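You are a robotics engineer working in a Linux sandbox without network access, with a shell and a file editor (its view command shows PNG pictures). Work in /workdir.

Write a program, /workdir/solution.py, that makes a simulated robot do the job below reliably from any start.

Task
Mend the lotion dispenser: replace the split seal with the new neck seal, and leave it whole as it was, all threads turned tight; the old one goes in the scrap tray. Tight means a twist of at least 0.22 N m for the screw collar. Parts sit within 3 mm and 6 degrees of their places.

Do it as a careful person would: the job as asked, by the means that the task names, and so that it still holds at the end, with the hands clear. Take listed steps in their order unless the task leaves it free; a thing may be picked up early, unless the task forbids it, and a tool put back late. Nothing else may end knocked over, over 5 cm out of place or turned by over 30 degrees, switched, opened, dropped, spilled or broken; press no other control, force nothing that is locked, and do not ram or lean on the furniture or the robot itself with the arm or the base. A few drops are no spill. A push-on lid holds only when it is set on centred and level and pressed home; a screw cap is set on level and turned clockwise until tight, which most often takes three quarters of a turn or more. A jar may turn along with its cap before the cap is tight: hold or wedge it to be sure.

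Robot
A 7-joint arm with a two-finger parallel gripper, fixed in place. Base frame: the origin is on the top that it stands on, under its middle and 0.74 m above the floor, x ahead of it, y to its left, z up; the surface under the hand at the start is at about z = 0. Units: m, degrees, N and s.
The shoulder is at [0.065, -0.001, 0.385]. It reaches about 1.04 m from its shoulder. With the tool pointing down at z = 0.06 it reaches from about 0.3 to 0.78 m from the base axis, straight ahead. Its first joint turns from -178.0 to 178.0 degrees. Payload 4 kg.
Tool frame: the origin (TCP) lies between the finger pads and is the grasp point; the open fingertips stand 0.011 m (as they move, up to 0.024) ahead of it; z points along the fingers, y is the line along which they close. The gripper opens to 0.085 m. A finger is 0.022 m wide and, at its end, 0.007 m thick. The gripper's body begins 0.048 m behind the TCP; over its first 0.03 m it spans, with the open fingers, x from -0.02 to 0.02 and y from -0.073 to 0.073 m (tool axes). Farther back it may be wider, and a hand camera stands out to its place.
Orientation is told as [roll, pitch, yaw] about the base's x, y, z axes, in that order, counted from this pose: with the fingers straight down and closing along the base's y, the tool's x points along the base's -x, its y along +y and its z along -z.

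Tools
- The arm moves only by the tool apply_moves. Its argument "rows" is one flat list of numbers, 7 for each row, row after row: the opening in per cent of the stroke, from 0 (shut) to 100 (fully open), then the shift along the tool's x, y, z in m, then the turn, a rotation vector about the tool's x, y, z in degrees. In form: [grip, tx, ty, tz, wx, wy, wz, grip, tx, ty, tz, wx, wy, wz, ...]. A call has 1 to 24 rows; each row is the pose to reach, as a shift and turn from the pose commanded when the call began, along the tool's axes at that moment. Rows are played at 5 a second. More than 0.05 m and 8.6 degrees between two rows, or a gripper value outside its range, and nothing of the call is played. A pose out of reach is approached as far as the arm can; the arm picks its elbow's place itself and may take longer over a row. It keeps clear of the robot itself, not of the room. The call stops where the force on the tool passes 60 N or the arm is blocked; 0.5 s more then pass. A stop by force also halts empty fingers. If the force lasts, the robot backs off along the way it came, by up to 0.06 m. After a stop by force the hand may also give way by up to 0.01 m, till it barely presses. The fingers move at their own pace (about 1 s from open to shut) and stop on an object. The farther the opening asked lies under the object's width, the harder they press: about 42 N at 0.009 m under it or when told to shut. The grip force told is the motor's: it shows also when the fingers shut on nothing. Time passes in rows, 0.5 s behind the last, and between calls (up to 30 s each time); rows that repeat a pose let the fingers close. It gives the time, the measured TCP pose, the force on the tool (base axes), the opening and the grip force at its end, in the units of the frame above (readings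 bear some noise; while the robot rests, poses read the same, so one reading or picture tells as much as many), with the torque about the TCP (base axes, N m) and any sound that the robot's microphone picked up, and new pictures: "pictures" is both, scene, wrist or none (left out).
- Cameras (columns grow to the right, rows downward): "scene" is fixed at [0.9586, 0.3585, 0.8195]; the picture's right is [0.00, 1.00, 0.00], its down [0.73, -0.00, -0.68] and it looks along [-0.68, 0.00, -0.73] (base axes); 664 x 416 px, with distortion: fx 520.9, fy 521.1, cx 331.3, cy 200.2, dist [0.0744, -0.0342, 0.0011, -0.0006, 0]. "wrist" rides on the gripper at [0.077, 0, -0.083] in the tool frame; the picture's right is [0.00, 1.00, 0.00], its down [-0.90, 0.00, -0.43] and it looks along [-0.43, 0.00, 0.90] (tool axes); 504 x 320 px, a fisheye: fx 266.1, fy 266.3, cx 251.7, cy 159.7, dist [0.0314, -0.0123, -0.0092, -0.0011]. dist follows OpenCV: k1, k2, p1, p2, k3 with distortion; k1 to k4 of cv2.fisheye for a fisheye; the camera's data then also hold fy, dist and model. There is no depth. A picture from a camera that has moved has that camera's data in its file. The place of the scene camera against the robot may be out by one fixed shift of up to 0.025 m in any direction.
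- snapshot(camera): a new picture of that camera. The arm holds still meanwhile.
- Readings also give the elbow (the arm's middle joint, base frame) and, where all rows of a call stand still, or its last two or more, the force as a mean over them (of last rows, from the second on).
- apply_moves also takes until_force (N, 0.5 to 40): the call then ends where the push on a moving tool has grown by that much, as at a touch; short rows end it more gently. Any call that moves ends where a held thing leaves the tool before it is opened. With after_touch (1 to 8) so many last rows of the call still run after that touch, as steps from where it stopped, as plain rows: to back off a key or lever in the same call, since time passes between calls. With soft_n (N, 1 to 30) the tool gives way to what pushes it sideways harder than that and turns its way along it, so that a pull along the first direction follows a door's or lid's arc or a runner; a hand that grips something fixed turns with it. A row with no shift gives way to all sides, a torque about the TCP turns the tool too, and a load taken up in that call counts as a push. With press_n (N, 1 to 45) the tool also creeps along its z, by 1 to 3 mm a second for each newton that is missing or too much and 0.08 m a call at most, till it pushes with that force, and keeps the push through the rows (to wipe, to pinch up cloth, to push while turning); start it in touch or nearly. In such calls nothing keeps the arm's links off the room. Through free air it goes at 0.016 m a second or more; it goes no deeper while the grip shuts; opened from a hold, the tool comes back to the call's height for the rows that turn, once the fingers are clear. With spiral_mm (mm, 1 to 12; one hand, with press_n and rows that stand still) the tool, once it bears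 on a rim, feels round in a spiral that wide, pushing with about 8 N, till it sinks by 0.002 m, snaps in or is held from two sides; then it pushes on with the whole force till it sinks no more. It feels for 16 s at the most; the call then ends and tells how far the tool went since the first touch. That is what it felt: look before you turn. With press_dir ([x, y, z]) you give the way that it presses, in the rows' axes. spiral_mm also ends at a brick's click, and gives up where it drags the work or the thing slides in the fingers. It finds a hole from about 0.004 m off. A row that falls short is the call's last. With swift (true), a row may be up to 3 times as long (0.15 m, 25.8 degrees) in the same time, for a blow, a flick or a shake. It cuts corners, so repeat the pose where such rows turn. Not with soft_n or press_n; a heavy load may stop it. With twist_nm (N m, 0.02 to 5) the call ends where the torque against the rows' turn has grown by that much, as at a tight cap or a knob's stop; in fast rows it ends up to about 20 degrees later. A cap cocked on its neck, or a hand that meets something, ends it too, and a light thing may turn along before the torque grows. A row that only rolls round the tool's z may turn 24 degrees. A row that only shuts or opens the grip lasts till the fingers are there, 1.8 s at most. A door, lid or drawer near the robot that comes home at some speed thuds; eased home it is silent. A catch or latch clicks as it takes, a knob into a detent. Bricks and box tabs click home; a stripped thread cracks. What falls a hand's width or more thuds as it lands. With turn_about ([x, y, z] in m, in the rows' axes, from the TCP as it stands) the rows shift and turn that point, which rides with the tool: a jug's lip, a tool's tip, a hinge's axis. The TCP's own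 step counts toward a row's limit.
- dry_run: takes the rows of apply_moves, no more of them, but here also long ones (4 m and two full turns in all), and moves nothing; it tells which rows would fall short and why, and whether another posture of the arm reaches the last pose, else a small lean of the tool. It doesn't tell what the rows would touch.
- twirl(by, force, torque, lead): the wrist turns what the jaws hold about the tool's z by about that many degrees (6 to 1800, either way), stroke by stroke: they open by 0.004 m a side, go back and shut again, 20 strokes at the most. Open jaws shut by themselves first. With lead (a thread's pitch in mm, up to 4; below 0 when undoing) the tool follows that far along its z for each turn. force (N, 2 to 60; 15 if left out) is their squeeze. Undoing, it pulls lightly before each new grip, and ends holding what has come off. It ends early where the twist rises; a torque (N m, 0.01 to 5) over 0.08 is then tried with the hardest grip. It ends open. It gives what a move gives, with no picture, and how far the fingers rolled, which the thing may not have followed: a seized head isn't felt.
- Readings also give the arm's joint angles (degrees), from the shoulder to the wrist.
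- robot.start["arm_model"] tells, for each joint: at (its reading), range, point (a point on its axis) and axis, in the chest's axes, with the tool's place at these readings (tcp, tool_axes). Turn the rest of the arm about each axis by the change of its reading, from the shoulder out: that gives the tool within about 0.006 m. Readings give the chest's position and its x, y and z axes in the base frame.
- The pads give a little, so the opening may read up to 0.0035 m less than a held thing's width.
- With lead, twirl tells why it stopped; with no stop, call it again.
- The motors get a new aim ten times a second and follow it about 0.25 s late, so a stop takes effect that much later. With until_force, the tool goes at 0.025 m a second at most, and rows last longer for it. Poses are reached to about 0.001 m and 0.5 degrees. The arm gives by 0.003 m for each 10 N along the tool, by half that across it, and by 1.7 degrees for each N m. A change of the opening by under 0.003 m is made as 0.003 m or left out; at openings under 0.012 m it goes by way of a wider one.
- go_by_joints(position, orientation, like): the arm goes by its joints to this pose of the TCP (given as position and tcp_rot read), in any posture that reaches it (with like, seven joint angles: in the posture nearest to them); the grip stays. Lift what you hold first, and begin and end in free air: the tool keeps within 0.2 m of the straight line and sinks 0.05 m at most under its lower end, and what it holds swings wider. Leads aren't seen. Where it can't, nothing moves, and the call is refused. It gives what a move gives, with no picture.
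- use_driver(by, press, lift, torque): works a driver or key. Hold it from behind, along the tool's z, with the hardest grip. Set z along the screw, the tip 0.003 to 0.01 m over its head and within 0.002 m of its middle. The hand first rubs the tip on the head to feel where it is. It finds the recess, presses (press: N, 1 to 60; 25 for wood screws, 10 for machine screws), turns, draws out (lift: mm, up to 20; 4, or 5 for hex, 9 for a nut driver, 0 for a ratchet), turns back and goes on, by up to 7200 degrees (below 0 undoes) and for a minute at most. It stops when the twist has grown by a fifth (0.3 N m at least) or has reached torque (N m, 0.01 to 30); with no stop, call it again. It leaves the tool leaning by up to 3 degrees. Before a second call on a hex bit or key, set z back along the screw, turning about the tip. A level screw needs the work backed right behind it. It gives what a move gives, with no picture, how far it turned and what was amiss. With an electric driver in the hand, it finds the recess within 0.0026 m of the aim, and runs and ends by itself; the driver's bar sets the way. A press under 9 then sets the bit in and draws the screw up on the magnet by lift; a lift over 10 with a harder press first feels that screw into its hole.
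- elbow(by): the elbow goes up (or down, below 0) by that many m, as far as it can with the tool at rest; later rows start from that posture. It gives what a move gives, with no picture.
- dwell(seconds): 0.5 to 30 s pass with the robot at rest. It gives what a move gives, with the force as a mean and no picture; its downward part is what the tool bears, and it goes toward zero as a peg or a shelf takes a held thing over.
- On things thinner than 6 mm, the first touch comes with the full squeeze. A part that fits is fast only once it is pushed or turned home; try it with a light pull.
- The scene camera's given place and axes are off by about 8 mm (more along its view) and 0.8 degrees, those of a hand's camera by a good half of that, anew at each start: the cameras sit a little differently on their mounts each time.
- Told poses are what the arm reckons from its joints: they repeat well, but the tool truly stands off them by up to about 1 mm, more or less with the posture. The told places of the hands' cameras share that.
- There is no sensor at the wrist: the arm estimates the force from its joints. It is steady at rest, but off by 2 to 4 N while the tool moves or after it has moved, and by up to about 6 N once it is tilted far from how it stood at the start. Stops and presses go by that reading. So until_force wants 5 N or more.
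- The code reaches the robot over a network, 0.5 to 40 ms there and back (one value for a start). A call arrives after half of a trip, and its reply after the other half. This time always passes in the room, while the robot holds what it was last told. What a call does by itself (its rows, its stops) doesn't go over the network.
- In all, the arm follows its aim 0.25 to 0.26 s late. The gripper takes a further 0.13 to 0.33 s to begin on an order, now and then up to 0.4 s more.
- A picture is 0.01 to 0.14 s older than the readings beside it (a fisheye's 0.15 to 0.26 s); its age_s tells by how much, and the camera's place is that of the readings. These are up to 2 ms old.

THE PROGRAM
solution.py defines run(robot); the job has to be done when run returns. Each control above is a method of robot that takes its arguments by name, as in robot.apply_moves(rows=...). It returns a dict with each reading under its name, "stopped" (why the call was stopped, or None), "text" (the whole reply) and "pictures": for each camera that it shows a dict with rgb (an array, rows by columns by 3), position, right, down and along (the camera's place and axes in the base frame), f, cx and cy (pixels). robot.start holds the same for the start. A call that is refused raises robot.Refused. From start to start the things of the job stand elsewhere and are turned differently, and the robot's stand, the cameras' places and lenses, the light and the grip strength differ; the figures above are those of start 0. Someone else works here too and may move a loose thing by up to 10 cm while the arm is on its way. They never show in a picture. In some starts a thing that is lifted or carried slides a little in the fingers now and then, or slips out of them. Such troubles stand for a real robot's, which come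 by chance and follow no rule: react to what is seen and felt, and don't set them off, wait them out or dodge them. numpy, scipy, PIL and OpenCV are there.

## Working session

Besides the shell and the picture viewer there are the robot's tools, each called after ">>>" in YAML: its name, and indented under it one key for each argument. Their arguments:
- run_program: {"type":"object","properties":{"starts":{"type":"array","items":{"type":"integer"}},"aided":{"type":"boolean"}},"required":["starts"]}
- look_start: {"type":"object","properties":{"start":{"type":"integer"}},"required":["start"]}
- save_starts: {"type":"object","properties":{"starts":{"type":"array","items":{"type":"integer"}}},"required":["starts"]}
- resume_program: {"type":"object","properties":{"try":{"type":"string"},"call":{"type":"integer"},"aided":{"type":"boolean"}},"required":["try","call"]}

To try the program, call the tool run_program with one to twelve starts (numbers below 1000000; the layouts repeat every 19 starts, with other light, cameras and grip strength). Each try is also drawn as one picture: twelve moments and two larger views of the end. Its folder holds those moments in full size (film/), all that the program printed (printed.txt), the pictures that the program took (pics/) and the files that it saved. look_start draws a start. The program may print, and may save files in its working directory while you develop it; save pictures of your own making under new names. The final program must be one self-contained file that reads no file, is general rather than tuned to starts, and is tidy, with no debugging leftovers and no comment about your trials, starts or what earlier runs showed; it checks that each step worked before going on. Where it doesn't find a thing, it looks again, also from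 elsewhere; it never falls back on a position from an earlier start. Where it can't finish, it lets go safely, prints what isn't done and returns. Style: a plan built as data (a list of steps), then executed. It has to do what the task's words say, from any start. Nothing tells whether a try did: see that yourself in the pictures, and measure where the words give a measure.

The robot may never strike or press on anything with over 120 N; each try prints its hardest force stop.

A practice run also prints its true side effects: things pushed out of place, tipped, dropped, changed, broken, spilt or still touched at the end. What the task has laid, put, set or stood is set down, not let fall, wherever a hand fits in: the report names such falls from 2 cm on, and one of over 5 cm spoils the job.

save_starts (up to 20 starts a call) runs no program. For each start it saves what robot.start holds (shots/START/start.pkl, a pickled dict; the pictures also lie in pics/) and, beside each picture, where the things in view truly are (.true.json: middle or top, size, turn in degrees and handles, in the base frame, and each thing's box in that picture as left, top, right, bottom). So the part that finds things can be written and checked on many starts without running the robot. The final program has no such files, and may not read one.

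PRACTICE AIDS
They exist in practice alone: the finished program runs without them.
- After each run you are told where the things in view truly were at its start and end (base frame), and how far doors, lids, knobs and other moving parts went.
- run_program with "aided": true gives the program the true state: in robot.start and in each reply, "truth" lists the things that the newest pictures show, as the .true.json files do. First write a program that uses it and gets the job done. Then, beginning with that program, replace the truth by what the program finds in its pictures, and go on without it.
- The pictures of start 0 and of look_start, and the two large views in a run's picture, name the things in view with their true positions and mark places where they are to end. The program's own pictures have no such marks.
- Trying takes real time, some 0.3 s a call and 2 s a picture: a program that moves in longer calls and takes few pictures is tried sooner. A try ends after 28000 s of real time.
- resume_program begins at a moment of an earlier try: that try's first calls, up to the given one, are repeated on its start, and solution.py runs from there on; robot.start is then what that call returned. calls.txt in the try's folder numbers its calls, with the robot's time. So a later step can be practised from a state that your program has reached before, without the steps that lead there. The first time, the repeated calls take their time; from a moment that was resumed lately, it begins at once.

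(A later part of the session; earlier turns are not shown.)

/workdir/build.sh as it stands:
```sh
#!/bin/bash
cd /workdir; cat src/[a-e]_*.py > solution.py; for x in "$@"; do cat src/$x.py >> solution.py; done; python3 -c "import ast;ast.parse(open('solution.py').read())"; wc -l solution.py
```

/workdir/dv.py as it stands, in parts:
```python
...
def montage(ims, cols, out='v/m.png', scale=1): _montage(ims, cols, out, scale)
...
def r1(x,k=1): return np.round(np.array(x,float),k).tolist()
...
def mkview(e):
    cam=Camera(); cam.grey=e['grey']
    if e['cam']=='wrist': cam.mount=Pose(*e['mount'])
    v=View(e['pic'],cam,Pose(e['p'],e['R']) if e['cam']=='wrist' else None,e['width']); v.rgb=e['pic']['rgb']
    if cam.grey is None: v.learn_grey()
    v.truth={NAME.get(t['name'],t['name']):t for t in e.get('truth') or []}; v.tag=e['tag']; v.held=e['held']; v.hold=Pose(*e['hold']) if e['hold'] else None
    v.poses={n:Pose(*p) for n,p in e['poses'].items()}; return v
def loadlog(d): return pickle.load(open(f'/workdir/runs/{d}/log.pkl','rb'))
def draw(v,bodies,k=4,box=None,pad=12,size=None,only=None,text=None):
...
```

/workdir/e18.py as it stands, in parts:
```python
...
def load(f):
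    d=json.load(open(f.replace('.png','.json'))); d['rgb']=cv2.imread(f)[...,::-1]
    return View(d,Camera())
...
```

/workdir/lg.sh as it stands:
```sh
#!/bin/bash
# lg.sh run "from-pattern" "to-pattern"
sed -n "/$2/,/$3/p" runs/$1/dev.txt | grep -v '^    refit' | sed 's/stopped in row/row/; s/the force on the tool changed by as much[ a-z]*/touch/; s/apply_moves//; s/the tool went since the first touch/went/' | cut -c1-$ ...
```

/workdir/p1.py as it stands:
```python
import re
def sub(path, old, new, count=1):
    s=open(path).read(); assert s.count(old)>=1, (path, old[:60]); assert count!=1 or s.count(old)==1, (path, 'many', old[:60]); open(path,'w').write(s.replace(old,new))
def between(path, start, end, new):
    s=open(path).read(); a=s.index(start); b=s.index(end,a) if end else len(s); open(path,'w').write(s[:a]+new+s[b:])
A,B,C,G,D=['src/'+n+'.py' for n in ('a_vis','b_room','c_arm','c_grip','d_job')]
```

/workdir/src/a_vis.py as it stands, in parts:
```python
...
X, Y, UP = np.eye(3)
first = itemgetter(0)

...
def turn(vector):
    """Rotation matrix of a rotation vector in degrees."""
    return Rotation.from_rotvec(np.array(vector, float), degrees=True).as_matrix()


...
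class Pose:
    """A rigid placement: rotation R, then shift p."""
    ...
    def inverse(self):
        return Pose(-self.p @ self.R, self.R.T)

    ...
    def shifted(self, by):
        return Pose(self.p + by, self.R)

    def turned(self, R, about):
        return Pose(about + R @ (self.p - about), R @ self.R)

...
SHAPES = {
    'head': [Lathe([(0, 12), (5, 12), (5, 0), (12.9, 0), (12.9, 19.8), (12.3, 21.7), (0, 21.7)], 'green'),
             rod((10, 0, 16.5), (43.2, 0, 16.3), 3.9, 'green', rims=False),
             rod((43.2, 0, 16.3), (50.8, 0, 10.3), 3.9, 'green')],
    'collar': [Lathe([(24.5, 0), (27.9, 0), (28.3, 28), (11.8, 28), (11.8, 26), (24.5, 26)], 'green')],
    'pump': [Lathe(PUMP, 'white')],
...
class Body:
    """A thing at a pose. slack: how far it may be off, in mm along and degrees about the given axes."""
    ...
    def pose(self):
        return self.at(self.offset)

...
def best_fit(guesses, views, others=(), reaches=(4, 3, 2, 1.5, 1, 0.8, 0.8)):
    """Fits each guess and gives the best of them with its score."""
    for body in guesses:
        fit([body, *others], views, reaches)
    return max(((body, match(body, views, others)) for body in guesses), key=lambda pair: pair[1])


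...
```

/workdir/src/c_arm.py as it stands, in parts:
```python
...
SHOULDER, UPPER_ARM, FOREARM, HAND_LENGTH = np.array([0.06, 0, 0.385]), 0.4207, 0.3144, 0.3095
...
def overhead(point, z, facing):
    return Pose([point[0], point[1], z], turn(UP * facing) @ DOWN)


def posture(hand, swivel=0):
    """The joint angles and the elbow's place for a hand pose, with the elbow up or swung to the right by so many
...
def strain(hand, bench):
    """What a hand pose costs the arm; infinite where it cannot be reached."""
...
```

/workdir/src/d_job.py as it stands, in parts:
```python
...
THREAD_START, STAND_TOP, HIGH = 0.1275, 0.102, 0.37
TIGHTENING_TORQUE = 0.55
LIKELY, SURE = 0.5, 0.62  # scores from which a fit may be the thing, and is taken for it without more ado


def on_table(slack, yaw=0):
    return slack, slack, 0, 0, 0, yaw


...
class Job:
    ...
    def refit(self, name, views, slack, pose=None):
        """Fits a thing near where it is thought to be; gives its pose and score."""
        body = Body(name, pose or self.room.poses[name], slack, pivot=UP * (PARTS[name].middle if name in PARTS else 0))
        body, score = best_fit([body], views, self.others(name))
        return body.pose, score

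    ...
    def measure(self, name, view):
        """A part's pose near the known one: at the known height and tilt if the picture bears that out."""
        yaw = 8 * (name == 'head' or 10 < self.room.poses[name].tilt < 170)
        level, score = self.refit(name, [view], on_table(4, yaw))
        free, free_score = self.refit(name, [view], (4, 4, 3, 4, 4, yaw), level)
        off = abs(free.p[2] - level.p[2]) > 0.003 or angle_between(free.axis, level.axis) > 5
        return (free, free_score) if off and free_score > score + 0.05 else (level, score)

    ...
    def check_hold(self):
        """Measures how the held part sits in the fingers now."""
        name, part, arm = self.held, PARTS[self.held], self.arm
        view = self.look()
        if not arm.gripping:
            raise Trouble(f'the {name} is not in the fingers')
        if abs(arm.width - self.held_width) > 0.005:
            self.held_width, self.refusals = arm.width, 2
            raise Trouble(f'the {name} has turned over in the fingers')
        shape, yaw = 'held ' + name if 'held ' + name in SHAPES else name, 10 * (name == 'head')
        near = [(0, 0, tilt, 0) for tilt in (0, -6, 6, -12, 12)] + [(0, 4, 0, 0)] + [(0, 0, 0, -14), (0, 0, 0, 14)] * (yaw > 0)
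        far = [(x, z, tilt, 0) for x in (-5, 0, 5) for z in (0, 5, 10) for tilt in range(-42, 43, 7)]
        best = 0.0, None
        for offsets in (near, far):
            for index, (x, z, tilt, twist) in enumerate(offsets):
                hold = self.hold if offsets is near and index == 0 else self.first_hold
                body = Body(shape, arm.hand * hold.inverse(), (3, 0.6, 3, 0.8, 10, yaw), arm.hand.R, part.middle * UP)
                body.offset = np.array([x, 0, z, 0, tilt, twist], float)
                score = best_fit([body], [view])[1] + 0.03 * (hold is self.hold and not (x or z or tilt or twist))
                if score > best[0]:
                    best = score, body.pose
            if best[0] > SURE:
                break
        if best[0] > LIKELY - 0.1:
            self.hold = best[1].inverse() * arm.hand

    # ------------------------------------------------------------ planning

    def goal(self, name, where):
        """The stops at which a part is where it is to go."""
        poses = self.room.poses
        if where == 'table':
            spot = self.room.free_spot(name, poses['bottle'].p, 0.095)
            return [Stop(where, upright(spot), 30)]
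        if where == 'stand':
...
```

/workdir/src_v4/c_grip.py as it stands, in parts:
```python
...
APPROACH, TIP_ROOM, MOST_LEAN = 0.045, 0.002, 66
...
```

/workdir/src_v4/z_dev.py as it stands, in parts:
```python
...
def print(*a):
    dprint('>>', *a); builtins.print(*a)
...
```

```bash
cd /workdir && sed -n '251,270p' runs/033_start304/calls.txt | cut -c1-220; for s in 300 301 302 303 304 305; do ./lg.sh 033_start$s "snap_on" "cpu" 150 | head -4; done; cat dv.py
```

```text
251 463.9 s apply_moves
252 465.5 s apply_moves
253 466.4 s apply_moves
254 467.4 s apply_moves
255 468.3 s apply_moves
256 469.2 s apply_moves
257 470.1 s apply_moves
258 471.0 s apply_moves
259 471.7 s apply_moves
260 473.3 s apply_moves
261 474.4 s apply_moves
262 475.3 s apply_moves
263 477.0 s apply_moves
264 481.5 s apply_moves
265 482.2 s apply_moves
266 483.4 s apply_moves
267 485.1 s apply_moves
268 486.1 s dwell
269 486.1 s snapshot
270 487.9 s apply_moves
    snap_on 0.4
    #291 540.7  row 20: touch{} [0.4492, 0.0085, 0.2237] [-0.9, 0.5, 2.2] 0.0
    measure [51] head 0.82 [449.8, 9.3, 178.0] 
>> The dispenser is mended.
    snap_on -0.1
    measure [61] head 0.52 [400.0, 109.8, 178.0] 
    inspect [67] #376 head True [399.2, 109.7, 178.0] tilt 0 
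>>   head: the spout points another way than before
    snap_on 0.2
    measure [69] head 0.80 [310.2, 396.2, 178.0] 
>> The dispenser is mended.
cpu 98 calls 387 headroom (np.float64(0.05), 69)
    snap_on 0.2
    measure [53] head 0.76 [551.0, 210.5, 178.0] 
>> The dispenser is mended.
cpu 39 calls 311 headroom (np.float64(0.124), 60)
    snap_on -0.4
    measure [44] head 0.56 [311.5, 324.0, 178.0] 
    inspect [50] #291 head True [311.1, 323.7, 178.0] tilt 0 
>>   head: the spout points another way than before
    snap_on 0.5
    measure [44] head 0.81 [499.7, 159.7, 178.0] 
>> The dispenser is mended.
cpu 32 calls 269 headroom (np.float64(0.051), 191)
import pickle, glob, sys, time
for _p in sorted(glob.glob('/workdir/src/[a-e]_*.py')): exec(open(_p).read())
from mont import montage as _montage
def montage(ims, cols, out='v/m.png', scale=1): _montage(ims, cols, out, scale)
NAME={'pump head':'head','screw collar':'collar','lotion pump':'pump','split seal':'old seal','neck seal':'new seal'}
def r1(x,k=1): return np.round(np.array(x,float),k).tolist()
def centre_of(name, pose):
    s = SKINS[name]; return pose.apply((s.min(0) + s.max(0)) / 2 if name != 'head' else np.array([0.0195, 0, 0.011]))
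def mkview(e):
    cam=Camera(); cam.grey=e['grey']
    if e['cam']=='wrist': cam.mount=Pose(*e['mount'])
    v=View(e['pic'],cam,Pose(e['p'],e['R']) if e['cam']=='wrist' else None,e['width']); v.rgb=e['pic']['rgb']
    if cam.grey is None: v.learn_grey()
    v.truth={NAME.get(t['name'],t['name']):t for t in e.get('truth') or []}; v.tag=e['tag']; v.held=e['held']; v.hold=Pose(*e['hold']) if e['hold'] else None
    v.poses={n:Pose(*p) for n,p in e['poses'].items()}; return v
def loadlog(d): return pickle.load(open(f'/workdir/runs/{d}/log.pkl','rb'))
def draw(v,bodies,k=4,box=None,pad=12,size=None,only=None,text=None):
    tr=[Trace(v,b,bodies) for b in bodies if only is None or b.name in only]
    if box is None:
        px=np.vstack([t.pixels for t in tr]+[np.zeros((0,2))]); box=np.r_[np.maximum(px.min(0)-pad,0),px.max(0)+pad].astype(int) if len(px) else np.r_[0,0,504,320]
    box=np.array(box)
    im=v.rgb[box[1]:box[3],box[0]:box[2],::-1]
    if size: k=min(size[0]/im.shape[1],size[1]/im.shape[0])
    im=cv2.resize(im,None,fx=k,fy=k,interpolation=cv2.INTER_CUBIC)
    for t in tr:
        for p,o in zip(t.pixels,t.outline):
            cv2.circle(im,tuple(np.round(((p-box[:2]+0.5)*k-0.5)*16).astype(int)),14,(255,0,255) if o else (0,255,255),-1,cv2.LINE_AA,4)
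    cv2.putText(im,text or getattr(v,'tag',''),(2,12),0,0.45,(255,255,0),1)
    return im
```

```bash
cd /workdir && cat > e35.py <<'EOF'
from dv import *
ims=[]
for run,(a,b) in (('033_start304',(43,44)),('033_start301',(60,61))):
    L=loadlog(run)
    v=mkview(L[a]); body=Body('head', v.hand*v.hold.inverse()); ims.append(draw(v,[body],size=(500,400),pad=25))
    for tw in range(-15,16,5):
        bb=Body('head', v.hand*v.hold.inverse(), (3,.6,3,.8,10,10), v.hand.R, .012*UP); bb.offset[5]=tw
        s=best_fit([bb],[v])[1]; print(run,'held',tw,round(s,2),r1(bb.offset))
    v=mkview(L[b]); body=Body('head', v.poses['head']); ims.append(draw(v,[body],size=(500,400),pad=25))
    for tw in range(-15,16,5):
        bb=Body('head', v.poses['head']*Pose(R=turn(UP*tw)), on_table(4,8), pivot=.012*UP)
        s=best_fit([bb],[v],[Body(n,p) for n,p in v.poses.items() if n!='head'])[1]; print(run,'placed',tw,round(s,2),round(bb.pose.yaw,1))
montage(ims,2)
EOF
python3 e35.py
```

```text
033_start304 held -15 0.43 [0.4, 0.1, 0.2, 0.0, -0.2, -14.4]
033_start304 held -10 0.46 [0.9, 0.1, -0.2, -0.2, -1.9, -9.7]
033_start304 held -5 0.55 [0.5, 0.1, 0.0, 0.1, -0.6, -3.3]
033_start304 held 0 0.9 [0.5, 0.1, 0.1, -0.1, -0.9, -0.0]
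033_start304 held 5 0.54 [0.6, 0.2, -0.0, 0.0, -0.6, 4.4]
033_start304 held 10 0.55 [0.5, 0.1, 0.1, -0.0, -0.9, 9.1]
033_start304 held 15 0.37 [0.4, 0.1, 0.2, -0.1, -0.9, 14.6]
033_start304 placed -15 0.58 30.2
033_start304 placed -10 0.74 37.1
033_start304 placed -5 0.74 37.2
033_start304 placed 0 0.56 44.9
033_start304 placed 5 0.58 46.6
033_start304 placed 10 0.53 51.8
033_start304 placed 15 0.49 57.8
033_start301 held -15 0.43 [0.4, -0.1, -1.8, 0.2, -2.2, -15.1]
033_start301 held -10 0.8 [0.3, -0.1, -1.7, 0.1, -2.2, -7.7]
033_start301 held -5 0.79 [0.4, -0.1, -1.8, 0.1, -2.3, -7.7]
033_start301 held 0 0.47 [-0.0, -0.1, -1.2, -0.1, -1.9, 0.7]
033_start301 held 5 0.39 [0.0, -0.1, -1.4, -0.0, -2.1, 2.7]
033_start301 held 10 0.32 [0.6, -0.1, -2.0, -0.1, -2.5, 12.4]
033_start301 held 15 0.38 [0.4, -0.1, -1.7, -0.2, -1.9, 16.9]
033_start301 placed -15 0.49 -15.0
033_start301 placed -10 0.51 -7.4
033_start301 placed -5 0.55 0.1
033_start301 placed 0 0.52 2.3
033_start301 placed 5 0.73 9.9
033_start301 placed 10 0.73 9.9
033_start301 placed 15 0.73 9.8
```

View /workdir/v/m.png

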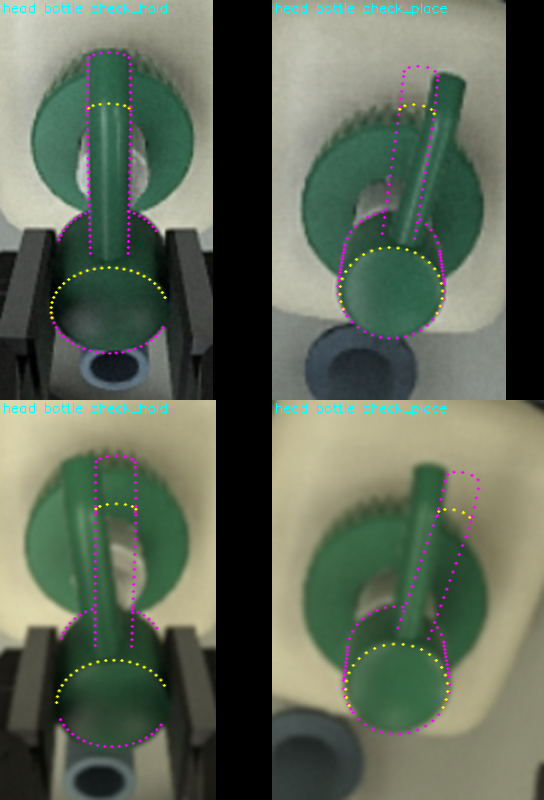

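```bash
cd /workdir && cat > p9.py <<'EOF'
from p1 import *
between(D, """        yaw = 8 * (name == 'head' or 10 <""", """        free, free_score""", """        known = self.room.poses[name]
        yaw = 8 * (name == 'head' or 10 < known.tilt < 170)
        guesses = [known.turned(turn(UP * twist), known.p) for twist in TWISTS] if name == 'head' else []
        level, score = max((self.refit(name, [view], on_table(4, yaw), pose) for pose in [known, *guesses]), key=second)
""")
between(D, """        shape, yaw = 'held '""", """    # ------------------------------------------------------------ planning""", """        shape, slack = 'held ' + name if 'held ' + name in SHAPES else name, (3, 0.6, 3, 0.8, 10, 10 * (name == 'head'))

        def fitted(hold, x=0, z=0, tilt=0):
            body = Body(shape, arm.hand * hold.inverse(), slack, arm.hand.R, part.middle * UP)
            body.offset = np.array([x, 0, z, 0, tilt, 0], float)
            return best_fit([body], [view])[1], body.pose.inverse() * arm.hand

        score, hold = fitted(self.hold)
        fits = [(score + 0.03, hold)]
        near = [(0, 0, tilt) for tilt in (-6, 6, -12, 12)] + [(0, 4, 0)]
        for slides in (near, product((-5, 0, 5), (0, 5, 10), range(-42, 43, 7))):
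            fits += [fitted(self.first_hold, *slide) for slide in slides]
            if name == 'head':
                fits += [fitted(Pose(R=turn(UP * twist)) * max(fits, key=first)[1]) for twist in TWISTS]
            score, hold = max(fits, key=first)
            if score > SURE:
                break
        if score > LIKELY - 0.1:
            self.hold = hold

""")
sub(D, "TIGHTENING_TORQUE = 0.55\n", "TIGHTENING_TORQUE = 0.55\nTWISTS = (-20, -15, -10, -5, 5, 10, 15, 20)  # turns of the head that are tried, since a fit does not find them by itself\n")
sub(A, "first = itemgetter(0)", "first, second = itemgetter(0), itemgetter(1)")
sub(A, "key=lambda pair: pair[1])", "key=second)")
EOF
python3 p9.py && ./build.sh z_dev && awk 'length>125 {print FILENAME": "FNR": "length}' src/[a-e]_*.py | wc -l
```

```text
1886 solution.py
13
```

>>> run_program:
  starts: [306,307,308,309,310,311,312,313,314,315,316,317]
  aided: false

```text
start 306: the program ran to its end; ended at 603 s after 346 calls; force stops 0; side effects: none; picture: runs/034_start306/film.png
truly, at the start (base frame, m): neck seal middle [0.523, 0.449, 0.008], turned 7.0 degrees; lotion pump middle [0.382, 0.396, 0.12], turned 45.0 degrees; screw collar middle [0.382, 0.396, 0.135], turned 45.0 degrees; pump head middle [0.396, 0.41, 0.189], turned 45.0 degrees; scrap top [0.534, 0.631, 0.004], turned 34.0 degrees; bulk lotion bottle middle [0.382, 0.396, 0.069], turned 45.0 degrees
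truly, at the end (base frame, m): lotion pump middle [0.382, 0.396, 0.119], turned 45.0 degrees; screw collar middle [0.383, 0.396, 0.135], turned -82.0 degrees; pump head middle [0.396, 0.409, 0.189], turned 45.0 degrees; split seal middle [0.535, 0.63, 0.012], turned 45.0 degrees; scrap top [0.535, 0.629, 0.004], turned 34.0 degrees; bulk lotion bottle middle [0.383, 0.396, 0.069], turned 45.0 degrees; dispenser leaflet middle [0.305, 0.739, 0.133], turned 41.0 degrees; scrap tray middle [0.535, 0.629, 0.011], turned 34.0 degrees
  collar: it has slipped out of the fingers
The dispenser is mended.

start 307: the program ran to its end; ended at 609 s after 339 calls; force stops 0; side effects: none; picture: runs/034_start307/film.png
truly, at the start (base frame, m): neck seal middle [0.5, 0.387, 0.008], turned -167.0 degrees; lotion pump middle [0.311, 0.396, 0.12], turned 45.0 degrees; screw collar middle [0.311, 0.396, 0.135], turned 45.0 degrees; pump head middle [0.325, 0.41, 0.189], turned 45.0 degrees; scrap top [0.407, 0.55, 0.004], turned 60.0 degrees
truly, at the end (base frame, m): lotion pump middle [0.313, 0.396, 0.119], turned 45.0 degrees; screw collar middle [0.312, 0.396, 0.135], turned 56.0 degrees; pump head middle [0.327, 0.41, 0.189], turned 45.0 degrees; split seal middle [0.409, 0.551, 0.012], turned -13.0 degrees; scrap top [0.407, 0.551, 0.004], turned 60.0 degrees; bulk lotion bottle middle [0.312, 0.396, 0.069], turned 45.0 degrees; scrap tray middle [0.407, 0.551, 0.011], turned 60.0 degrees
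  head: the spout points another way than before
The dispenser is mended.

start 308: the program ran to its end; ended at 488 s after 267 calls; force stops 0; side effects: none; picture: runs/034_start308/film.png
truly, at the start (base frame, m): neck seal middle [0.511, -0.112, 0.008], turned 65.0 degrees; lotion pump middle [0.45, 0.11, 0.12], turned 0.0 degrees; screw collar middle [0.45, 0.11, 0.135], turned 0.0 degrees; pump head middle [0.47, 0.11, 0.189], turned 0.0 degrees; scrap top [0.715, 0.195, 0.004], turned 30.0 degrees; bulk lotion bottle middle [0.45, 0.11, 0.069], turned 0.0 degrees
truly, at the end (base frame, m): lotion pump middle [0.449, 0.11, 0.119], turned 1.0 degrees; screw collar middle [0.449, 0.11, 0.135], turned 131.0 degrees; pump head middle [0.468, 0.11, 0.189], turned 0.0 degrees; split seal middle [0.716, 0.196, 0.012], turned -57.0 degrees; scrap top [0.715, 0.195, 0.004], turned 31.0 degrees; bulk lotion bottle middle [0.449, 0.11, 0.069], turned 1.0 degrees; scrap tray middle [0.715, 0.195, 0.011], turned 31.0 degrees
The dispenser is mended.

start 309: the program ran to its end; ended at 493 s after 285 calls; force stops 0; side effects: none; picture: runs/034_start309/film.png
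truly, at the start (base frame, m): neck seal middle [0.329, 0.662, 0.008], turned 50.0 degrees; lotion pump middle [0.24, 0.467, 0.12], turned 45.0 degrees; screw collar middle [0.24, 0.467, 0.135], turned 45.0 degrees; pump head middle [0.254, 0.481, 0.189], turned 45.0 degrees; scrap top [0.494, 0.578, 0.004], turned 42.0 degrees
truly, at the end (base frame, m): lotion pump middle [0.241, 0.466, 0.119], turned 43.0 degrees; screw collar middle [0.241, 0.467, 0.135], turned -17.0 degrees; pump head middle [0.255, 0.48, 0.189], turned 44.0 degrees; split seal middle [0.493, 0.581, 0.012], turned 55.0 degrees; scrap top [0.494, 0.578, 0.004], turned 42.0 degrees; bulk lotion bottle middle [0.241, 0.467, 0.069], turned 46.0 degrees; scrap tray middle [0.494, 0.578, 0.011], turned 42.0 degrees; dispenser leaflet middle [0.202, 0.821, 0.133], turned 49.0 degrees
The dispenser is mended.

start 310: the program ran to its end; ended at 244 s after 102 calls; force stops 0; side effects: none; picture: runs/034_start310/film.png
truly, at the start (base frame, m): neck seal middle [0.577, -0.072, 0.008], turned 110.0 degrees; lotion pump middle [0.45, 0.01, 0.12], turned 0.0 degrees; screw collar middle [0.45, 0.01, 0.135], turned 0.0 degrees; pump head middle [0.47, 0.01, 0.189], turned 0.0 degrees; scrap top [0.677, -0.061, 0.004], turned 98.0 degrees; bulk lotion bottle middle [0.45, 0.01, 0.069], turned 0.0 degrees
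truly, at the end (base frame, m): neck seal middle [0.577, -0.072, 0.008], turned 110.0 degrees; lotion pump middle [0.45, 0.009, 0.12], turned 0.0 degrees; screw collar middle [0.351, -0.179, 0.014], turned 131.0 degrees; pump head middle [0.47, -0.157, 0.011], turned -22.0 degrees; split seal middle [0.45, 0.009, 0.135], turned 0.0 degrees; scrap top [0.677, -0.061, 0.004], turned 98.0 degrees; bulk lotion bottle middle [0.45, 0.01, 0.069], turned 0.0 degrees; scrap tray middle [0.677, -0.061, 0.011], turned 98.0 degrees; dispenser leaflet middle [0.716, 0.263, 0.133], turned -4.0 degrees
  pump: the pump cannot be set down as it is held
  pump: the pump cannot be set down as it is held
  pump: the pump cannot be set down as it is held
  pump: the pump cannot be set down as it is held
  pump: the pump cannot be set down as it is held
  pump: the pump cannot be set down as it is held
  pump: the pump cannot be set down as it is held
  pump: the pump cannot be set down as it is held
  pump: the pump cannot be set down as it is held
  pump: the pump cannot be set down as it is held
  pump: the pump cannot be set down as it is held
  pump: the pump cannot be set down as it is held
  pump: the pump cannot be set down as it is held
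  pump: the pump cannot be set down as it is held
Stopped: the pump keeps giving trouble. Not done: lift the pump into its stand; put the split seal in the scrap tray; look at the open neck; fit the new seal; put the pump back; set the collar on; turn the collar tight; look at the stem; press the head on.

start 311: the program ran to its end; ended at 573 s after 316 calls; force stops 0; side effects: none; picture: runs/034_start311/film.png
truly, at the start (base frame, m): neck seal middle [0.577, -0.088, 0.008], turned 32.0 degrees; lotion pump middle [0.45, 0.06, 0.12], turned 0.0 degrees; screw collar middle [0.45, 0.06, 0.135], turned 0.0 degrees; pump head middle [0.47, 0.06, 0.189], turned 0.0 degrees; scrap top [0.682, 0.072, 0.004], turned -44.0 degrees
truly, at the end (base frame, m): lotion pump middle [0.449, 0.059, 0.119], turned -13.0 degrees; screw collar middle [0.45, 0.06, 0.135], turned 113.0 degrees; pump head middle [0.469, 0.059, 0.189], turned -1.0 degrees; split seal middle [0.682, 0.072, 0.012], turned -3.0 degrees; scrap top [0.682, 0.072, 0.004], turned -44.0 degrees; bulk lotion bottle middle [0.45, 0.06, 0.069], turned -1.0 degrees; scrap tray middle [0.682, 0.072, 0.011], turned -44.0 degrees; dispenser leaflet middle [0.638, 0.348, 0.133], turned 1.0 degrees
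  pump: it has slipped out of the fingers
The dispenser is mended.

start 312: the program ran to its end; ended at 485 s after 271 calls; force stops 0; side effects: none; picture: runs/034_start312/film.png
truly, at the start (base frame, m): neck seal middle [0.543, -0.022, 0.008], turned -74.0 degrees; lotion pump middle [0.4, 0.11, 0.12], turned 0.0 degrees; screw collar middle [0.4, 0.11, 0.135], turned 0.0 degrees; pump head middle [0.42, 0.11, 0.189], turned 0.0 degrees; scrap top [0.669, 0.127, 0.004], turned -176.0 degrees; bulk lotion bottle middle [0.4, 0.11, 0.069], turned 0.0 degrees; dispenser leaflet middle [0.718, 0.364, 0.133], turned 3.0 degrees
truly, at the end (base frame, m): lotion pump middle [0.4, 0.11, 0.119], turned 1.0 degrees; screw collar middle [0.4, 0.109, 0.135], turned 129.0 degrees; pump head middle [0.419, 0.109, 0.189], turned -1.0 degrees; split seal middle [0.671, 0.128, 0.012], turned 42.0 degrees; scrap top [0.669, 0.127, 0.004], turned -176.0 degrees; bulk lotion bottle middle [0.4, 0.109, 0.069], turned 0.0 degrees; scrap tray middle [0.669, 0.127, 0.011], turned -176.0 degrees
The dispenser is mended.

start 313: the program ran to its end; ended at 496 s after 274 calls; force stops 0; side effects: none; picture: runs/034_start313/film.png
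truly, at the start (base frame, m): neck seal middle [0.285, 0.628, 0.008], turned -98.0 degrees; lotion pump middle [0.17, 0.537, 0.12], turned 45.0 degrees; screw collar middle [0.17, 0.537, 0.135], turned 45.0 degrees; pump head middle [0.184, 0.551, 0.189], turned 45.0 degrees; scrap top [0.428, 0.663, 0.004], turned 71.0 degrees
truly, at the end (base frame, m): lotion pump middle [0.169, 0.538, 0.119], turned 43.0 degrees; screw collar middle [0.17, 0.538, 0.135], turned 171.0 degrees; pump head middle [0.183, 0.552, 0.189], turned 44.0 degrees; split seal middle [0.428, 0.666, 0.012], turned 27.0 degrees; scrap top [0.427, 0.664, 0.004], turned 71.0 degrees; bulk lotion bottle middle [0.17, 0.538, 0.069], turned 44.0 degrees; scrap tray middle [0.427, 0.664, 0.011], turned 71.0 degrees
The dispenser is mended.

start 314: the program ran to its end; ended at 485 s after 267 calls; force stops 0; side effects: none; picture: runs/034_start314/film.png
truly, at the start (base frame, m): neck seal middle [0.532, -0.077, 0.008], turned -34.0 degrees; lotion pump middle [0.45, 0.11, 0.12], turned 0.0 degrees; screw collar middle [0.45, 0.11, 0.135], turned 0.0 degrees; pump head middle [0.47, 0.11, 0.189], turned 0.0 degrees; scrap top [0.729, 0.105, 0.004], turned 23.0 degrees; bulk lotion bottle middle [0.45, 0.11, 0.069], turned 0.0 degrees
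truly, at the end (base frame, m): lotion pump middle [0.449, 0.109, 0.119], turned -1.0 degrees; screw collar middle [0.45, 0.109, 0.135], turned 129.0 degrees; pump head middle [0.469, 0.109, 0.189], turned -1.0 degrees; split seal middle [0.73, 0.105, 0.012], turned -51.0 degrees; scrap top [0.729, 0.105, 0.004], turned 23.0 degrees; bulk lotion bottle middle [0.45, 0.109, 0.069], turned -1.0 degrees; dispenser leaflet middle [0.673, 0.323, 0.133], turned -2.0 degrees; scrap tray middle [0.729, 0.105, 0.011], turned 23.0 degrees
The dispenser is mended.

start 315: the program ran to its end; ended at 539 s after 308 calls; force stops 0; side effects: none; picture: runs/034_start315/film.png
truly, at the start (base frame, m): neck seal middle [0.623, 0.035, 0.008], turned -124.0 degrees; lotion pump middle [0.5, 0.16, 0.12], turned 0.0 degrees; screw collar middle [0.5, 0.16, 0.135], turned 0.0 degrees; pump head middle [0.52, 0.16, 0.189], turned 0.0 degrees; scrap top [0.735, 0.157, 0.004], turned -136.0 degrees
truly, at the end (base frame, m): lotion pump middle [0.5, 0.158, 0.119], turned 1.0 degrees; screw collar middle [0.501, 0.159, 0.135], turned 130.0 degrees; pump head middle [0.52, 0.159, 0.189], turned 1.0 degrees; split seal middle [0.736, 0.156, 0.012], turned -36.0 degrees; scrap top [0.734, 0.157, 0.004], turned -136.0 degrees; bulk lotion bottle middle [0.501, 0.159, 0.069], turned 1.0 degrees; scrap tray middle [0.734, 0.157, 0.011], turned -136.0 degrees
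  old seal: it has slipped out of the fingers
The dispenser is mended.

start 316: the program ran to its end; ended at 484 s after 269 calls; force stops 0; side effects: none; picture: runs/034_start316/film.png
truly, at the start (base frame, m): neck seal middle [0.457, 0.565, 0.008], turned -15.0 degrees; lotion pump middle [0.24, 0.537, 0.12], turned 45.0 degrees; screw collar middle [0.24, 0.537, 0.135], turned 45.0 degrees; pump head middle [0.254, 0.551, 0.189], turned 45.0 degrees; scrap top [0.367, 0.662, 0.004], turned 37.0 degrees
truly, at the end (base frame, m): lotion pump middle [0.241, 0.539, 0.119], turned 44.0 degrees; screw collar middle [0.241, 0.538, 0.135], turned 164.0 degrees; pump head middle [0.255, 0.553, 0.189], turned 45.0 degrees; split seal middle [0.367, 0.663, 0.012], turned 55.0 degrees; scrap top [0.367, 0.663, 0.004], turned 37.0 degrees; bulk lotion bottle middle [0.241, 0.538, 0.069], turned 45.0 degrees; scrap tray middle [0.367, 0.663, 0.011], turned 37.0 degrees; dispenser leaflet middle [0.224, 0.819, 0.133], turned 53.0 degrees
The dispenser is mended.

start 317: the program ran to its end; ended at 469 s after 264 calls; force stops 0; side effects: none; picture: runs/034_start317/film.png
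truly, at the start (base frame, m): neck seal middle [0.504, -0.105, 0.008], turned 111.0 degrees; lotion pump middle [0.45, 0.01, 0.12], turned 0.0 degrees; screw collar middle [0.45, 0.01, 0.135], turned 0.0 degrees; pump head middle [0.47, 0.01, 0.189], turned 0.0 degrees; scrap top [0.606, 0.025, 0.004], turned 77.0 degrees
truly, at the end (base frame, m): lotion pump middle [0.45, 0.01, 0.119], turned -1.0 degrees; screw collar middle [0.45, 0.01, 0.135], turned 130.0 degrees; pump head middle [0.469, 0.009, 0.189], turned -1.0 degrees; split seal middle [0.607, 0.025, 0.012], turned 1.0 degrees; scrap top [0.606, 0.025, 0.004], turned 77.0 degrees; bulk lotion bottle middle [0.45, 0.01, 0.069], turned -1.0 degrees; scrap tray middle [0.606, 0.025, 0.011], turned 77.0 degrees; dispenser leaflet middle [0.749, 0.223, 0.133], turned 1.0 degrees
The dispenser is mended.
```

```bash
cd /workdir; ./lg.sh 034_start310 "== find" "cpu" 170 | head -50; echo; ./lg.sh 034_start307 "== press the head" "cpu" 170
```

```text
== find the things #0 t=0.0
    calibrate True [-4.3, -3.7, -8.1] [-0.57, 0.31, -0.38] spout -0.3
== pull the head off #20 t=33.0
    choose_grip head lean 0D roll -1 strain 0 at [449.0, 10.0, 204.0]
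    measure [6] head 0.85 [449.2, 9.6, 178.0] 
    choose_grip head lean 0D roll -1 strain 0 at [449.0, 10.0, 204.0]
    #30 51.6   {'heard': 'pop'} [0.4494, 0.0096, 0.2207] [-0.2, 0.0, -1.4] 0.0259
    check_hold [7] head in hand [-0.1, 0.3, 25.0] [-0.0, 1.7, -0.1] sc 0.79 w 0.0259 f 31.2 
    choose_stop table tilt 0 lean 2U roll -0 strain 0 at [450.0, -149.0, 26.0]
    check_hold [8] head in hand [-0.1, 0.3, 26.2] [0.1, 0.7, 0.1] sc 0.95 w 0.0259 f 31.0 
    lower 0.4
    measure [9] head 0.98 [451.3, -149.9, 0.0] 
== unscrew the collar #44 t=66.7
    choose_grip collar lean 0D roll 0 strain 0 at [449.0, 10.0, 150.0]
    measure [10] collar 0.71 [449.5, 9.7, 121.0] 
    choose_grip collar lean 0D roll 0 strain 0 at [449.0, 10.0, 150.0]
    #53 139.5 twirl it has come off its thread and is still held {'fingers rolled': -760.0} [0.4497, 0.0099, 0.1618] [-0.4, 0.1, -1.2] 0.056
    check_hold [11] collar in hand [1.7, 0.6, 27.8] [0.7, 0.4, -0.1] sc 0.81 w 0.056 f 30.1 
    choose_stop table tilt 0 lean 1U roll 5 strain 0 at [349.0, -178.0, 28.0]
    check_hold [12] collar in hand [0.3, 0.8, 27.8] [0.8, 0.5, -0.1] sc 0.83 w 0.056 f 30.6 
    #67 161.4  row 7: touch{} [0.3503, -0.1794, 0.0297] [-1.4, 0.2, 0.5] 0.056
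    lower 1.9
    measure [13] collar 0.84 [349.4, -179.4, 0.0] 
== lift the pump into its stand #71 t=165.0
    choose_grip pump lean 5D roll 0 strain 0 at [450.0, 10.0, 176.0]
    measure [14] pump 0.80 [449.1, 9.4, 143.0] 
    choose_grip pump lean 5D roll 0 strain 0 at [450.0, 9.0, 176.0]
    check_hold [15] pump in hand [1.4, -0.0, 31.5] [-0.4, -4.8, -0.2] sc 0.83 w 0.0221 f 30.2 
>>   pump: the pump cannot be set down as it is held
    recover #86 held pump [450.0, 9.0, 292.0]
>>   pump: the pump cannot be set down as it is held
    recover #87 held pump [450.0, 9.0, 292.0]
>>   pump: the pump cannot be set down as it is held
    recover #88 held pump [450.0, 9.0, 292.0]
>>   pump: the pump cannot be set down as it is held
    recover #89 held pump [450.0, 9.0, 292.0]
>>   pump: the pump cannot be set down as it is held
    recover #90 held pump [450.0, 9.0, 292.0]
>>   pump: the pump cannot be set down as it is held
    recover #91 held pump [450.0, 9.0, 292.0]
>>   pump: the pump cannot be set down as it is held
    recover #92 held pump [450.0, 9.0, 292.0]
>>   pump: the pump cannot be set down as it is held
    recover #93 held pump [450.0, 9.0, 292.0]
>>   pump: the pump cannot be set down as it is held
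    recover #94 held pump [450.0, 9.0, 292.0]
>>   pump: the pump cannot be set down as it is held
    recover #95 held pump [450.0, 9.0, 292.0]
>>   pump: the pump cannot be set down as it is held
    recover #96 held pump [450.0, 9.0, 292.0]

== press the head on #236 t=449.8
    choose_grip head lean 0D roll 0 strain 0 at [433.0, 271.0, 26.0]
    measure [41] head 0.99 [433.5, 271.3, 0.0] 
    choose_grip head lean 0D roll 0 strain 0 at [433.0, 271.0, 26.0]
    check_hold [42] head in hand [-0.0, 0.5, 26.5] [-0.0, 2.4, 0.2] sc 0.91 w 0.026 f 43.8 
    choose_stop bottle tilt 0 lean 2U roll -14 strain 1 at [312.0, 395.0, 204.0]
    check_hold [43] head in hand [-0.4, 0.3, 26.6] [0.0, 2.6, 0.1] sc 0.93 w 0.026 f 43.7 
    #256 474.7  row 7: touch{} [0.3124, 0.3952, 0.2108] [0.1, 0.4, -2.1] 0.0256
    lower 6.2
    #263 481.2   {'heard': 'snap'} [0.3126, 0.395, 0.2035] [-1.2, -3.0, 12.3] 0.0256
    snap_on -1.1
    measure [44] head 0.78 [313.7, 395.8, 178.0] 
>>   head: the spout points another way than before
    recover #276 held None [313.0, 395.0, 309.0]
    inspect [50] #298 head True [313.6, 395.1, 178.0] tilt 0 
    choose_grip head lean 0U roll -2 strain 0 at [314.0, 395.0, 204.0]
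    measure [51] head 0.88 [313.7, 395.5, 178.0] 
    choose_grip head lean 0U roll -3 strain 0 at [314.0, 396.0, 204.0]
    #308 574.0   {'heard': 'pop'} [0.3139, 0.3955, 0.2205] [-2.0, -1.0, 0.2] 0.026
    check_hold [52] head in hand [-0.8, 0.4, 26.7] [0.1, 0.8, -0.3] sc 0.93 w 0.026 f 43.6 
    choose_stop bottle tilt 0 lean 1U roll -12 strain 1 at [313.0, 396.0, 205.0]
    check_hold [53] head in hand [-0.5, 0.2, 26.9] [0.2, 1.3, -0.4] sc 0.89 w 0.026 f 43.7 
    #318 582.5  row 3: touch{} [0.313, 0.3957, 0.2154] [-2.3, -0.1, 0.7] 0.026
    lower 10.5
    #326 589.9   {'heard': 'snap'} [0.3132, 0.3958, 0.2047] [-4.9, -2.9, 11.5] 0.026
    snap_on -0.2
    measure [54] head 0.74 [313.7, 395.8, 178.0] 
>> The dispenser is mended.
cpu 63 calls 339 headroom (np.float64(0.048), 69)
```

View /workdir/runs/034_start310/film.png

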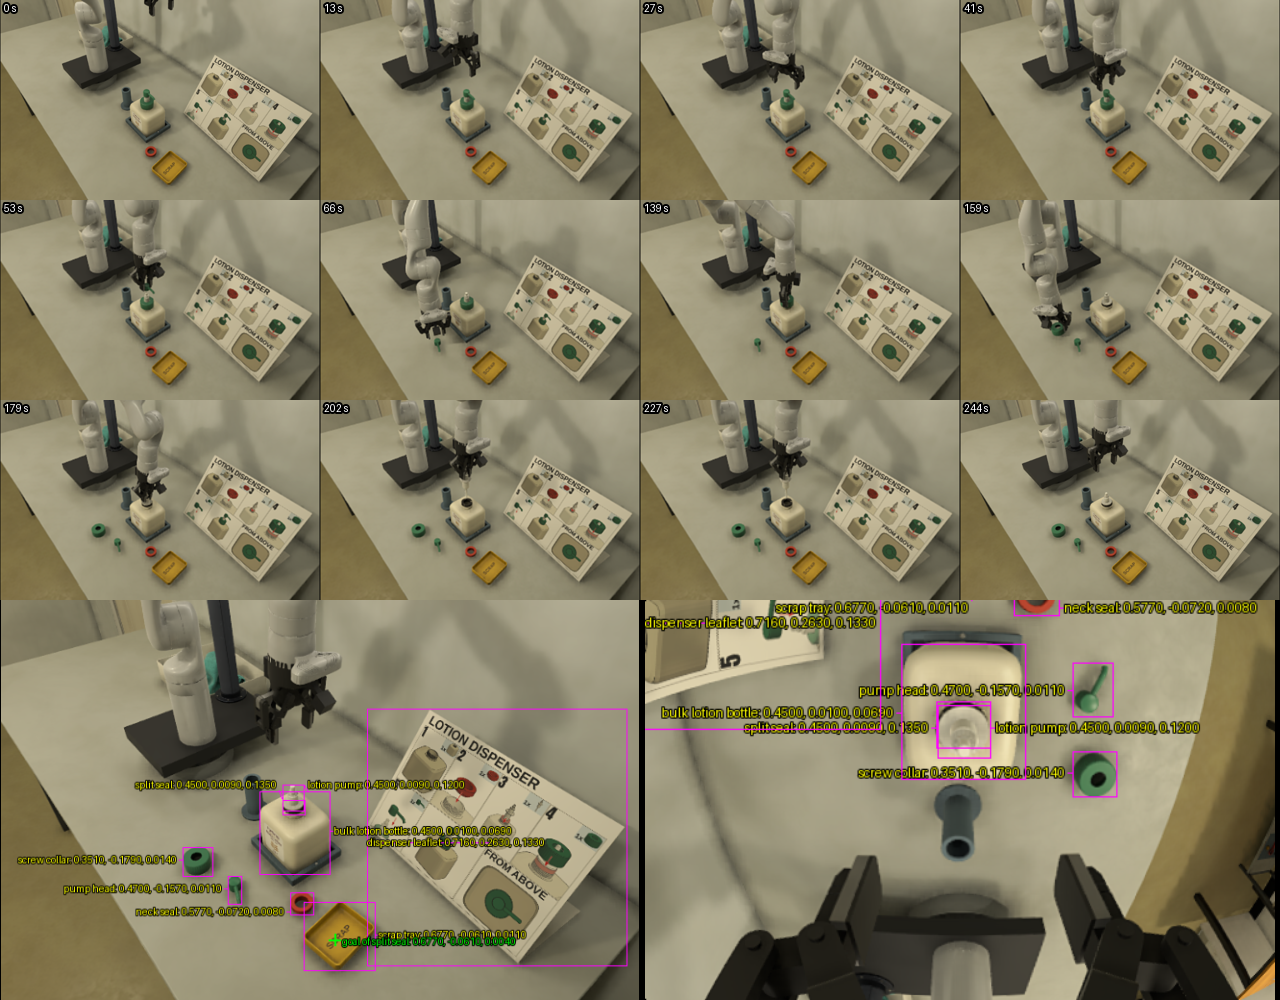

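```bash
cd /workdir && cat > e36.py <<'EOF'
from dv import *
import os
s=pickle.load(open(sorted(glob.glob('shots/*/start.pkl'))[0],'rb'))
am=s['arm_model']; print(type(am), am.keys() if isinstance(am,dict) else len(am))
for j in (am['joints'] if 'joints' in am else am): print(j if not isinstance(j,dict) else (j['at'],j['range']))
for q in (140,143,145,147): print(q, np.sqrt(UPPER_ARM**2+FOREARM**2+2*UPPER_ARM*FOREARM*np.cos(np.radians(q))))
EOF
python3 e36.py; grep -h -A3 "== lift the pump" runs/033*/dev.txt runs/034*/dev.txt | grep choose_grip | cut -c1-80 | uniq; grep -h "choose_stop stand" runs/033*/dev.txt runs/034*/dev.txt | sort | uniq; grep -n "dry_run" x*.py | head
```

```text
<class 'dict'> dict_keys(['at', 'range', 'point', 'axis', 'slides', 'tcp', 'tool_axes'])
at
range
point
axis
slides
tcp
tool_axes
140 0.27053538516794284
143 0.25410210336092803
145 0.24318822699226247
147 0.23232984838521825
    choose_grip pump lean 5D roll -0 strain 0 at [451.0, 9.0, 176.0]
    choose_grip pump lean 10D roll 0 strain 0 at [402.0, 111.0, 176.0]
    choose_grip pump lean 0D roll 0 strain 0 at [310.0, 396.0, 176.0]
    choose_grip pump lean 0D roll 0 strain 0 at [550.0, 210.0, 176.0]
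    choose_grip pump lean 5D roll 0 strain 0 at [313.0, 326.0, 176.0]
    choose_grip pump lean 0D roll -0 strain 0 at [500.0, 160.0, 176.0]
    choose_grip pump lean 0D roll 0 strain 0 at [382.0, 396.0, 176.0]
    choose_grip pump lean 0D roll 0 strain 0 at [312.0, 395.0, 176.0]
    choose_grip pump lean 5D roll 0 strain 0 at [452.0, 111.0, 176.0]
    choose_grip pump lean 0D roll 0 strain 0 at [239.0, 468.0, 176.0]
    choose_grip pump lean 5D roll 0 strain 0 at [450.0, 10.0, 176.0]
    choose_grip pump lean 5D roll 0 strain 0 at [450.0, 60.0, 176.0]
    choose_grip pump lean 10D roll 0 strain 0 at [402.0, 110.0, 176.0]
    choose_grip pump lean 0D roll -0 strain 0 at [169.0, 538.0, 176.0]
    choose_grip pump lean 5D roll -0 strain 0 at [451.0, 111.0, 176.0]
    choose_grip pump lean 0D roll 0 strain 0 at [501.0, 160.0, 176.0]
    choose_grip pump lean 0D roll 0 strain 0 at [241.0, 537.0, 176.0]
    choose_grip pump lean 5D roll -0 strain 0 at [451.0, 9.0, 176.0]
    choose_stop stand tilt 0 lean 0D roll -0 strain 0 at [127.0, 352.0, 134.0]
    choose_stop stand tilt 0 lean 0D roll -0 strain 0 at [389.0, 212.0, 134.0]
    choose_stop stand tilt 0 lean 0D roll -1 strain 0 at [198.0, 281.0, 134.0]
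    choose_stop stand tilt 0 lean 0D roll -1 strain 0 at [55.0, 424.0, 134.0]
    choose_stop stand tilt 0 lean 0D roll 0 strain 0 at [126.0, 424.0, 135.0]
    choose_stop stand tilt 0 lean 0D roll 0 strain 0 at [198.0, 282.0, 135.0]
    choose_stop stand tilt 0 lean 0D roll 0 strain 0 at [269.0, 280.0, 134.0]
    choose_stop stand tilt 0 lean 0D roll 0 strain 0 at [340.0, 161.0, 135.0]
    choose_stop stand tilt 0 lean 0U roll -0 strain 0 at [338.0, 160.0, 134.0]
    choose_stop stand tilt 0 lean 0U roll -1 strain 0 at [198.0, 280.0, 138.0]
    choose_stop stand tilt 0 lean 10D roll -1 strain 0 at [240.0, 111.0, 133.0]
    choose_stop stand tilt 0 lean 10D roll 0 strain 0 at [241.0, 113.0, 134.0]
    choose_stop stand tilt 0 lean 1D roll -1 strain 0 at [198.0, 281.0, 135.0]
    choose_stop stand tilt 0 lean 5D roll -0 strain 0 at [290.0, 9.0, 134.0]
    choose_stop stand tilt 0 lean 5D roll -1 strain 0 at [290.0, 111.0, 134.0]
    choose_stop stand tilt 0 lean 5D roll -1 strain 0 at [291.0, 112.0, 135.0]
    choose_stop stand tilt 0 lean 5D roll 0 strain 0 at [289.0, 61.0, 134.0]
    choose_stop stand tilt 0 lean 5D roll 1 strain 0 at [199.0, 212.0, 135.0]
    choose_stop stand tilt 0 lean 5D roll 1 strain 0 at [289.0, 10.0, 133.0]
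    choose_stop stand tilt 0 lean 5D roll 1 strain 0 at [289.0, 61.0, 135.0]
```

```bash
cd /workdir && cat > e36.py <<'EOF'
from dv import *
s=pickle.load(open(sorted(glob.glob('shots/*/start.pkl'))[0],'rb'))
print(s['arm_model']['range'])
L=loadlog('034_start310'); v=mkview(L[15]); st=v.poses['stand']
print(st.p)
for lean in (0,3,4,5,6,8,10,15,20):
    hand=overhead(st.p,0.135,0).turned(turn(Y*lean),st.p+0.12*UP)
    print(lean,[round(np.linalg.norm(h.p-HAND_LENGTH*h.axis-SHOULDER),3) for h in (hand,hand.shifted(-APPROACH*hand.axis),hand.shifted(.12*UP))], strain(hand,v.poses['nest']), r1(posture(hand).joints,0) if posture(hand) else None)
EOF
python3 e36.py; cat e28.py | head -60
```

```text
[[-175.0, 175.0], [-126.0, 126.0], [-175.0, 175.0], [2.0, 145.0], [-175.0, 175.0], [-117.0, 117.0], [-175.0, 175.0]]
[0.28706576 0.00781297 0.        ]
0 [np.float64(0.235), np.float64(0.25), np.float64(0.29)] inf None
3 [np.float64(0.251), np.float64(0.268), np.float64(0.303)] inf None
4 [np.float64(0.257), np.float64(0.273), np.float64(0.307)] inf None
5 [np.float64(0.262), np.float64(0.279), np.float64(0.312)] 0.07715558137414164 [2.0, 29.0, 0.0, 142.0, -1.0, 15.0, -1.0]
6 [np.float64(0.267), np.float64(0.285), np.float64(0.316)] 0.07257232542814153 [2.0, 29.0, 0.0, 141.0, -1.0, 16.0, -1.0]
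8 [np.float64(0.278), np.float64(0.296), np.float64(0.324)] 0.06528282246407627 [2.0, 30.0, 0.0, 139.0, -1.0, 19.0, -1.0]
10 [np.float64(0.289), np.float64(0.308), np.float64(0.333)] 0.05963366263914958 [2.0, 31.0, 0.0, 137.0, -1.0, 23.0, -1.0]
15 [np.float64(0.315), np.float64(0.336), np.float64(0.354)] 0.04955461415690154 [1.0, 33.0, 0.0, 132.0, -1.0, 30.0, -1.0]
20 [np.float64(0.34), np.float64(0.363), np.float64(0.374)] 0.042736967802521814 [1.0, 36.0, -0.0, 127.0, -1.0, 37.0, -1.0]
from dv import *
run,name,where,N=sys.argv[1],sys.argv[2],sys.argv[3],int(sys.argv[4])
log=loadlog(run); V=[mkview(e) for e in log[:150]]
job=Job.__new__(Job); job.room=room=Room(); job.held=None; job.spout_turn=0
for v in V[:6]: v.camera=V[7].camera; room.note_table(v)
room.bench=V[7].poses['nest']
base=[v for v,e in zip(V,log) if e['tag'].startswith((name+' '+where)[:12])][0].poses
exec(sys.argv[5] if len(sys.argv)>5 else "")
rng=np.random.default_rng(1); bad=[]; good=[]; T=0
while len(bad)+len(good)<N:
    room.poses=dict(base); room.poses.pop(name,None)
    uv=np.array([rng.normal(-0.08 if name=='pump' else 0,0.08),rng.normal(0,0.08),0])
    ups=RESTS[name]; pose=resting(name,ups[rng.integers(len(ups))],room.bench.apply(uv),rng.uniform(0,360))
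    skin=pose.apply(SKINS[name]); q=room.bench.local(skin)
    if ((abs(q[:,0])<0.079)&(abs(q[:,1])<0.069)).any(): continue
    oth=np.vstack([p.apply(SKINS[n]) for n,p in room.poses.items()]+[PEDESTAL])
    if cKDTree(oth).query(skin)[0].min()<0.003 or not room.table()[room.index(skin)].all(): continue
    room.poses[name]=pose; t0=time.time()
    d=(r1(uv[:2]*1000,0),round(pose.tilt),round(wrap(heading(pose.axis)-room.bench.yaw)))
    try:
        h=job.choose_grip(name,where); job.held=name; job.hold=squared(name,pose,-h.R[:,1]).inverse()*h; del room.poses[name]
        st,hp=job.choose_stop(where); good.append((st.where,round(angle_between(h.axis,-UP)),job.hold.p[2]<0))
    except Trouble as e: bad.append((d,str(e)[:14]))
    job.held=None; T=max(T,time.time()-t0)
print(run,name,'bad',len(bad),'of',N,'direct',sum(g[0]==where for g in good),'spare',sum(g[2] for g in good),'maxT',round(T,1)); print('   ',bad)
```

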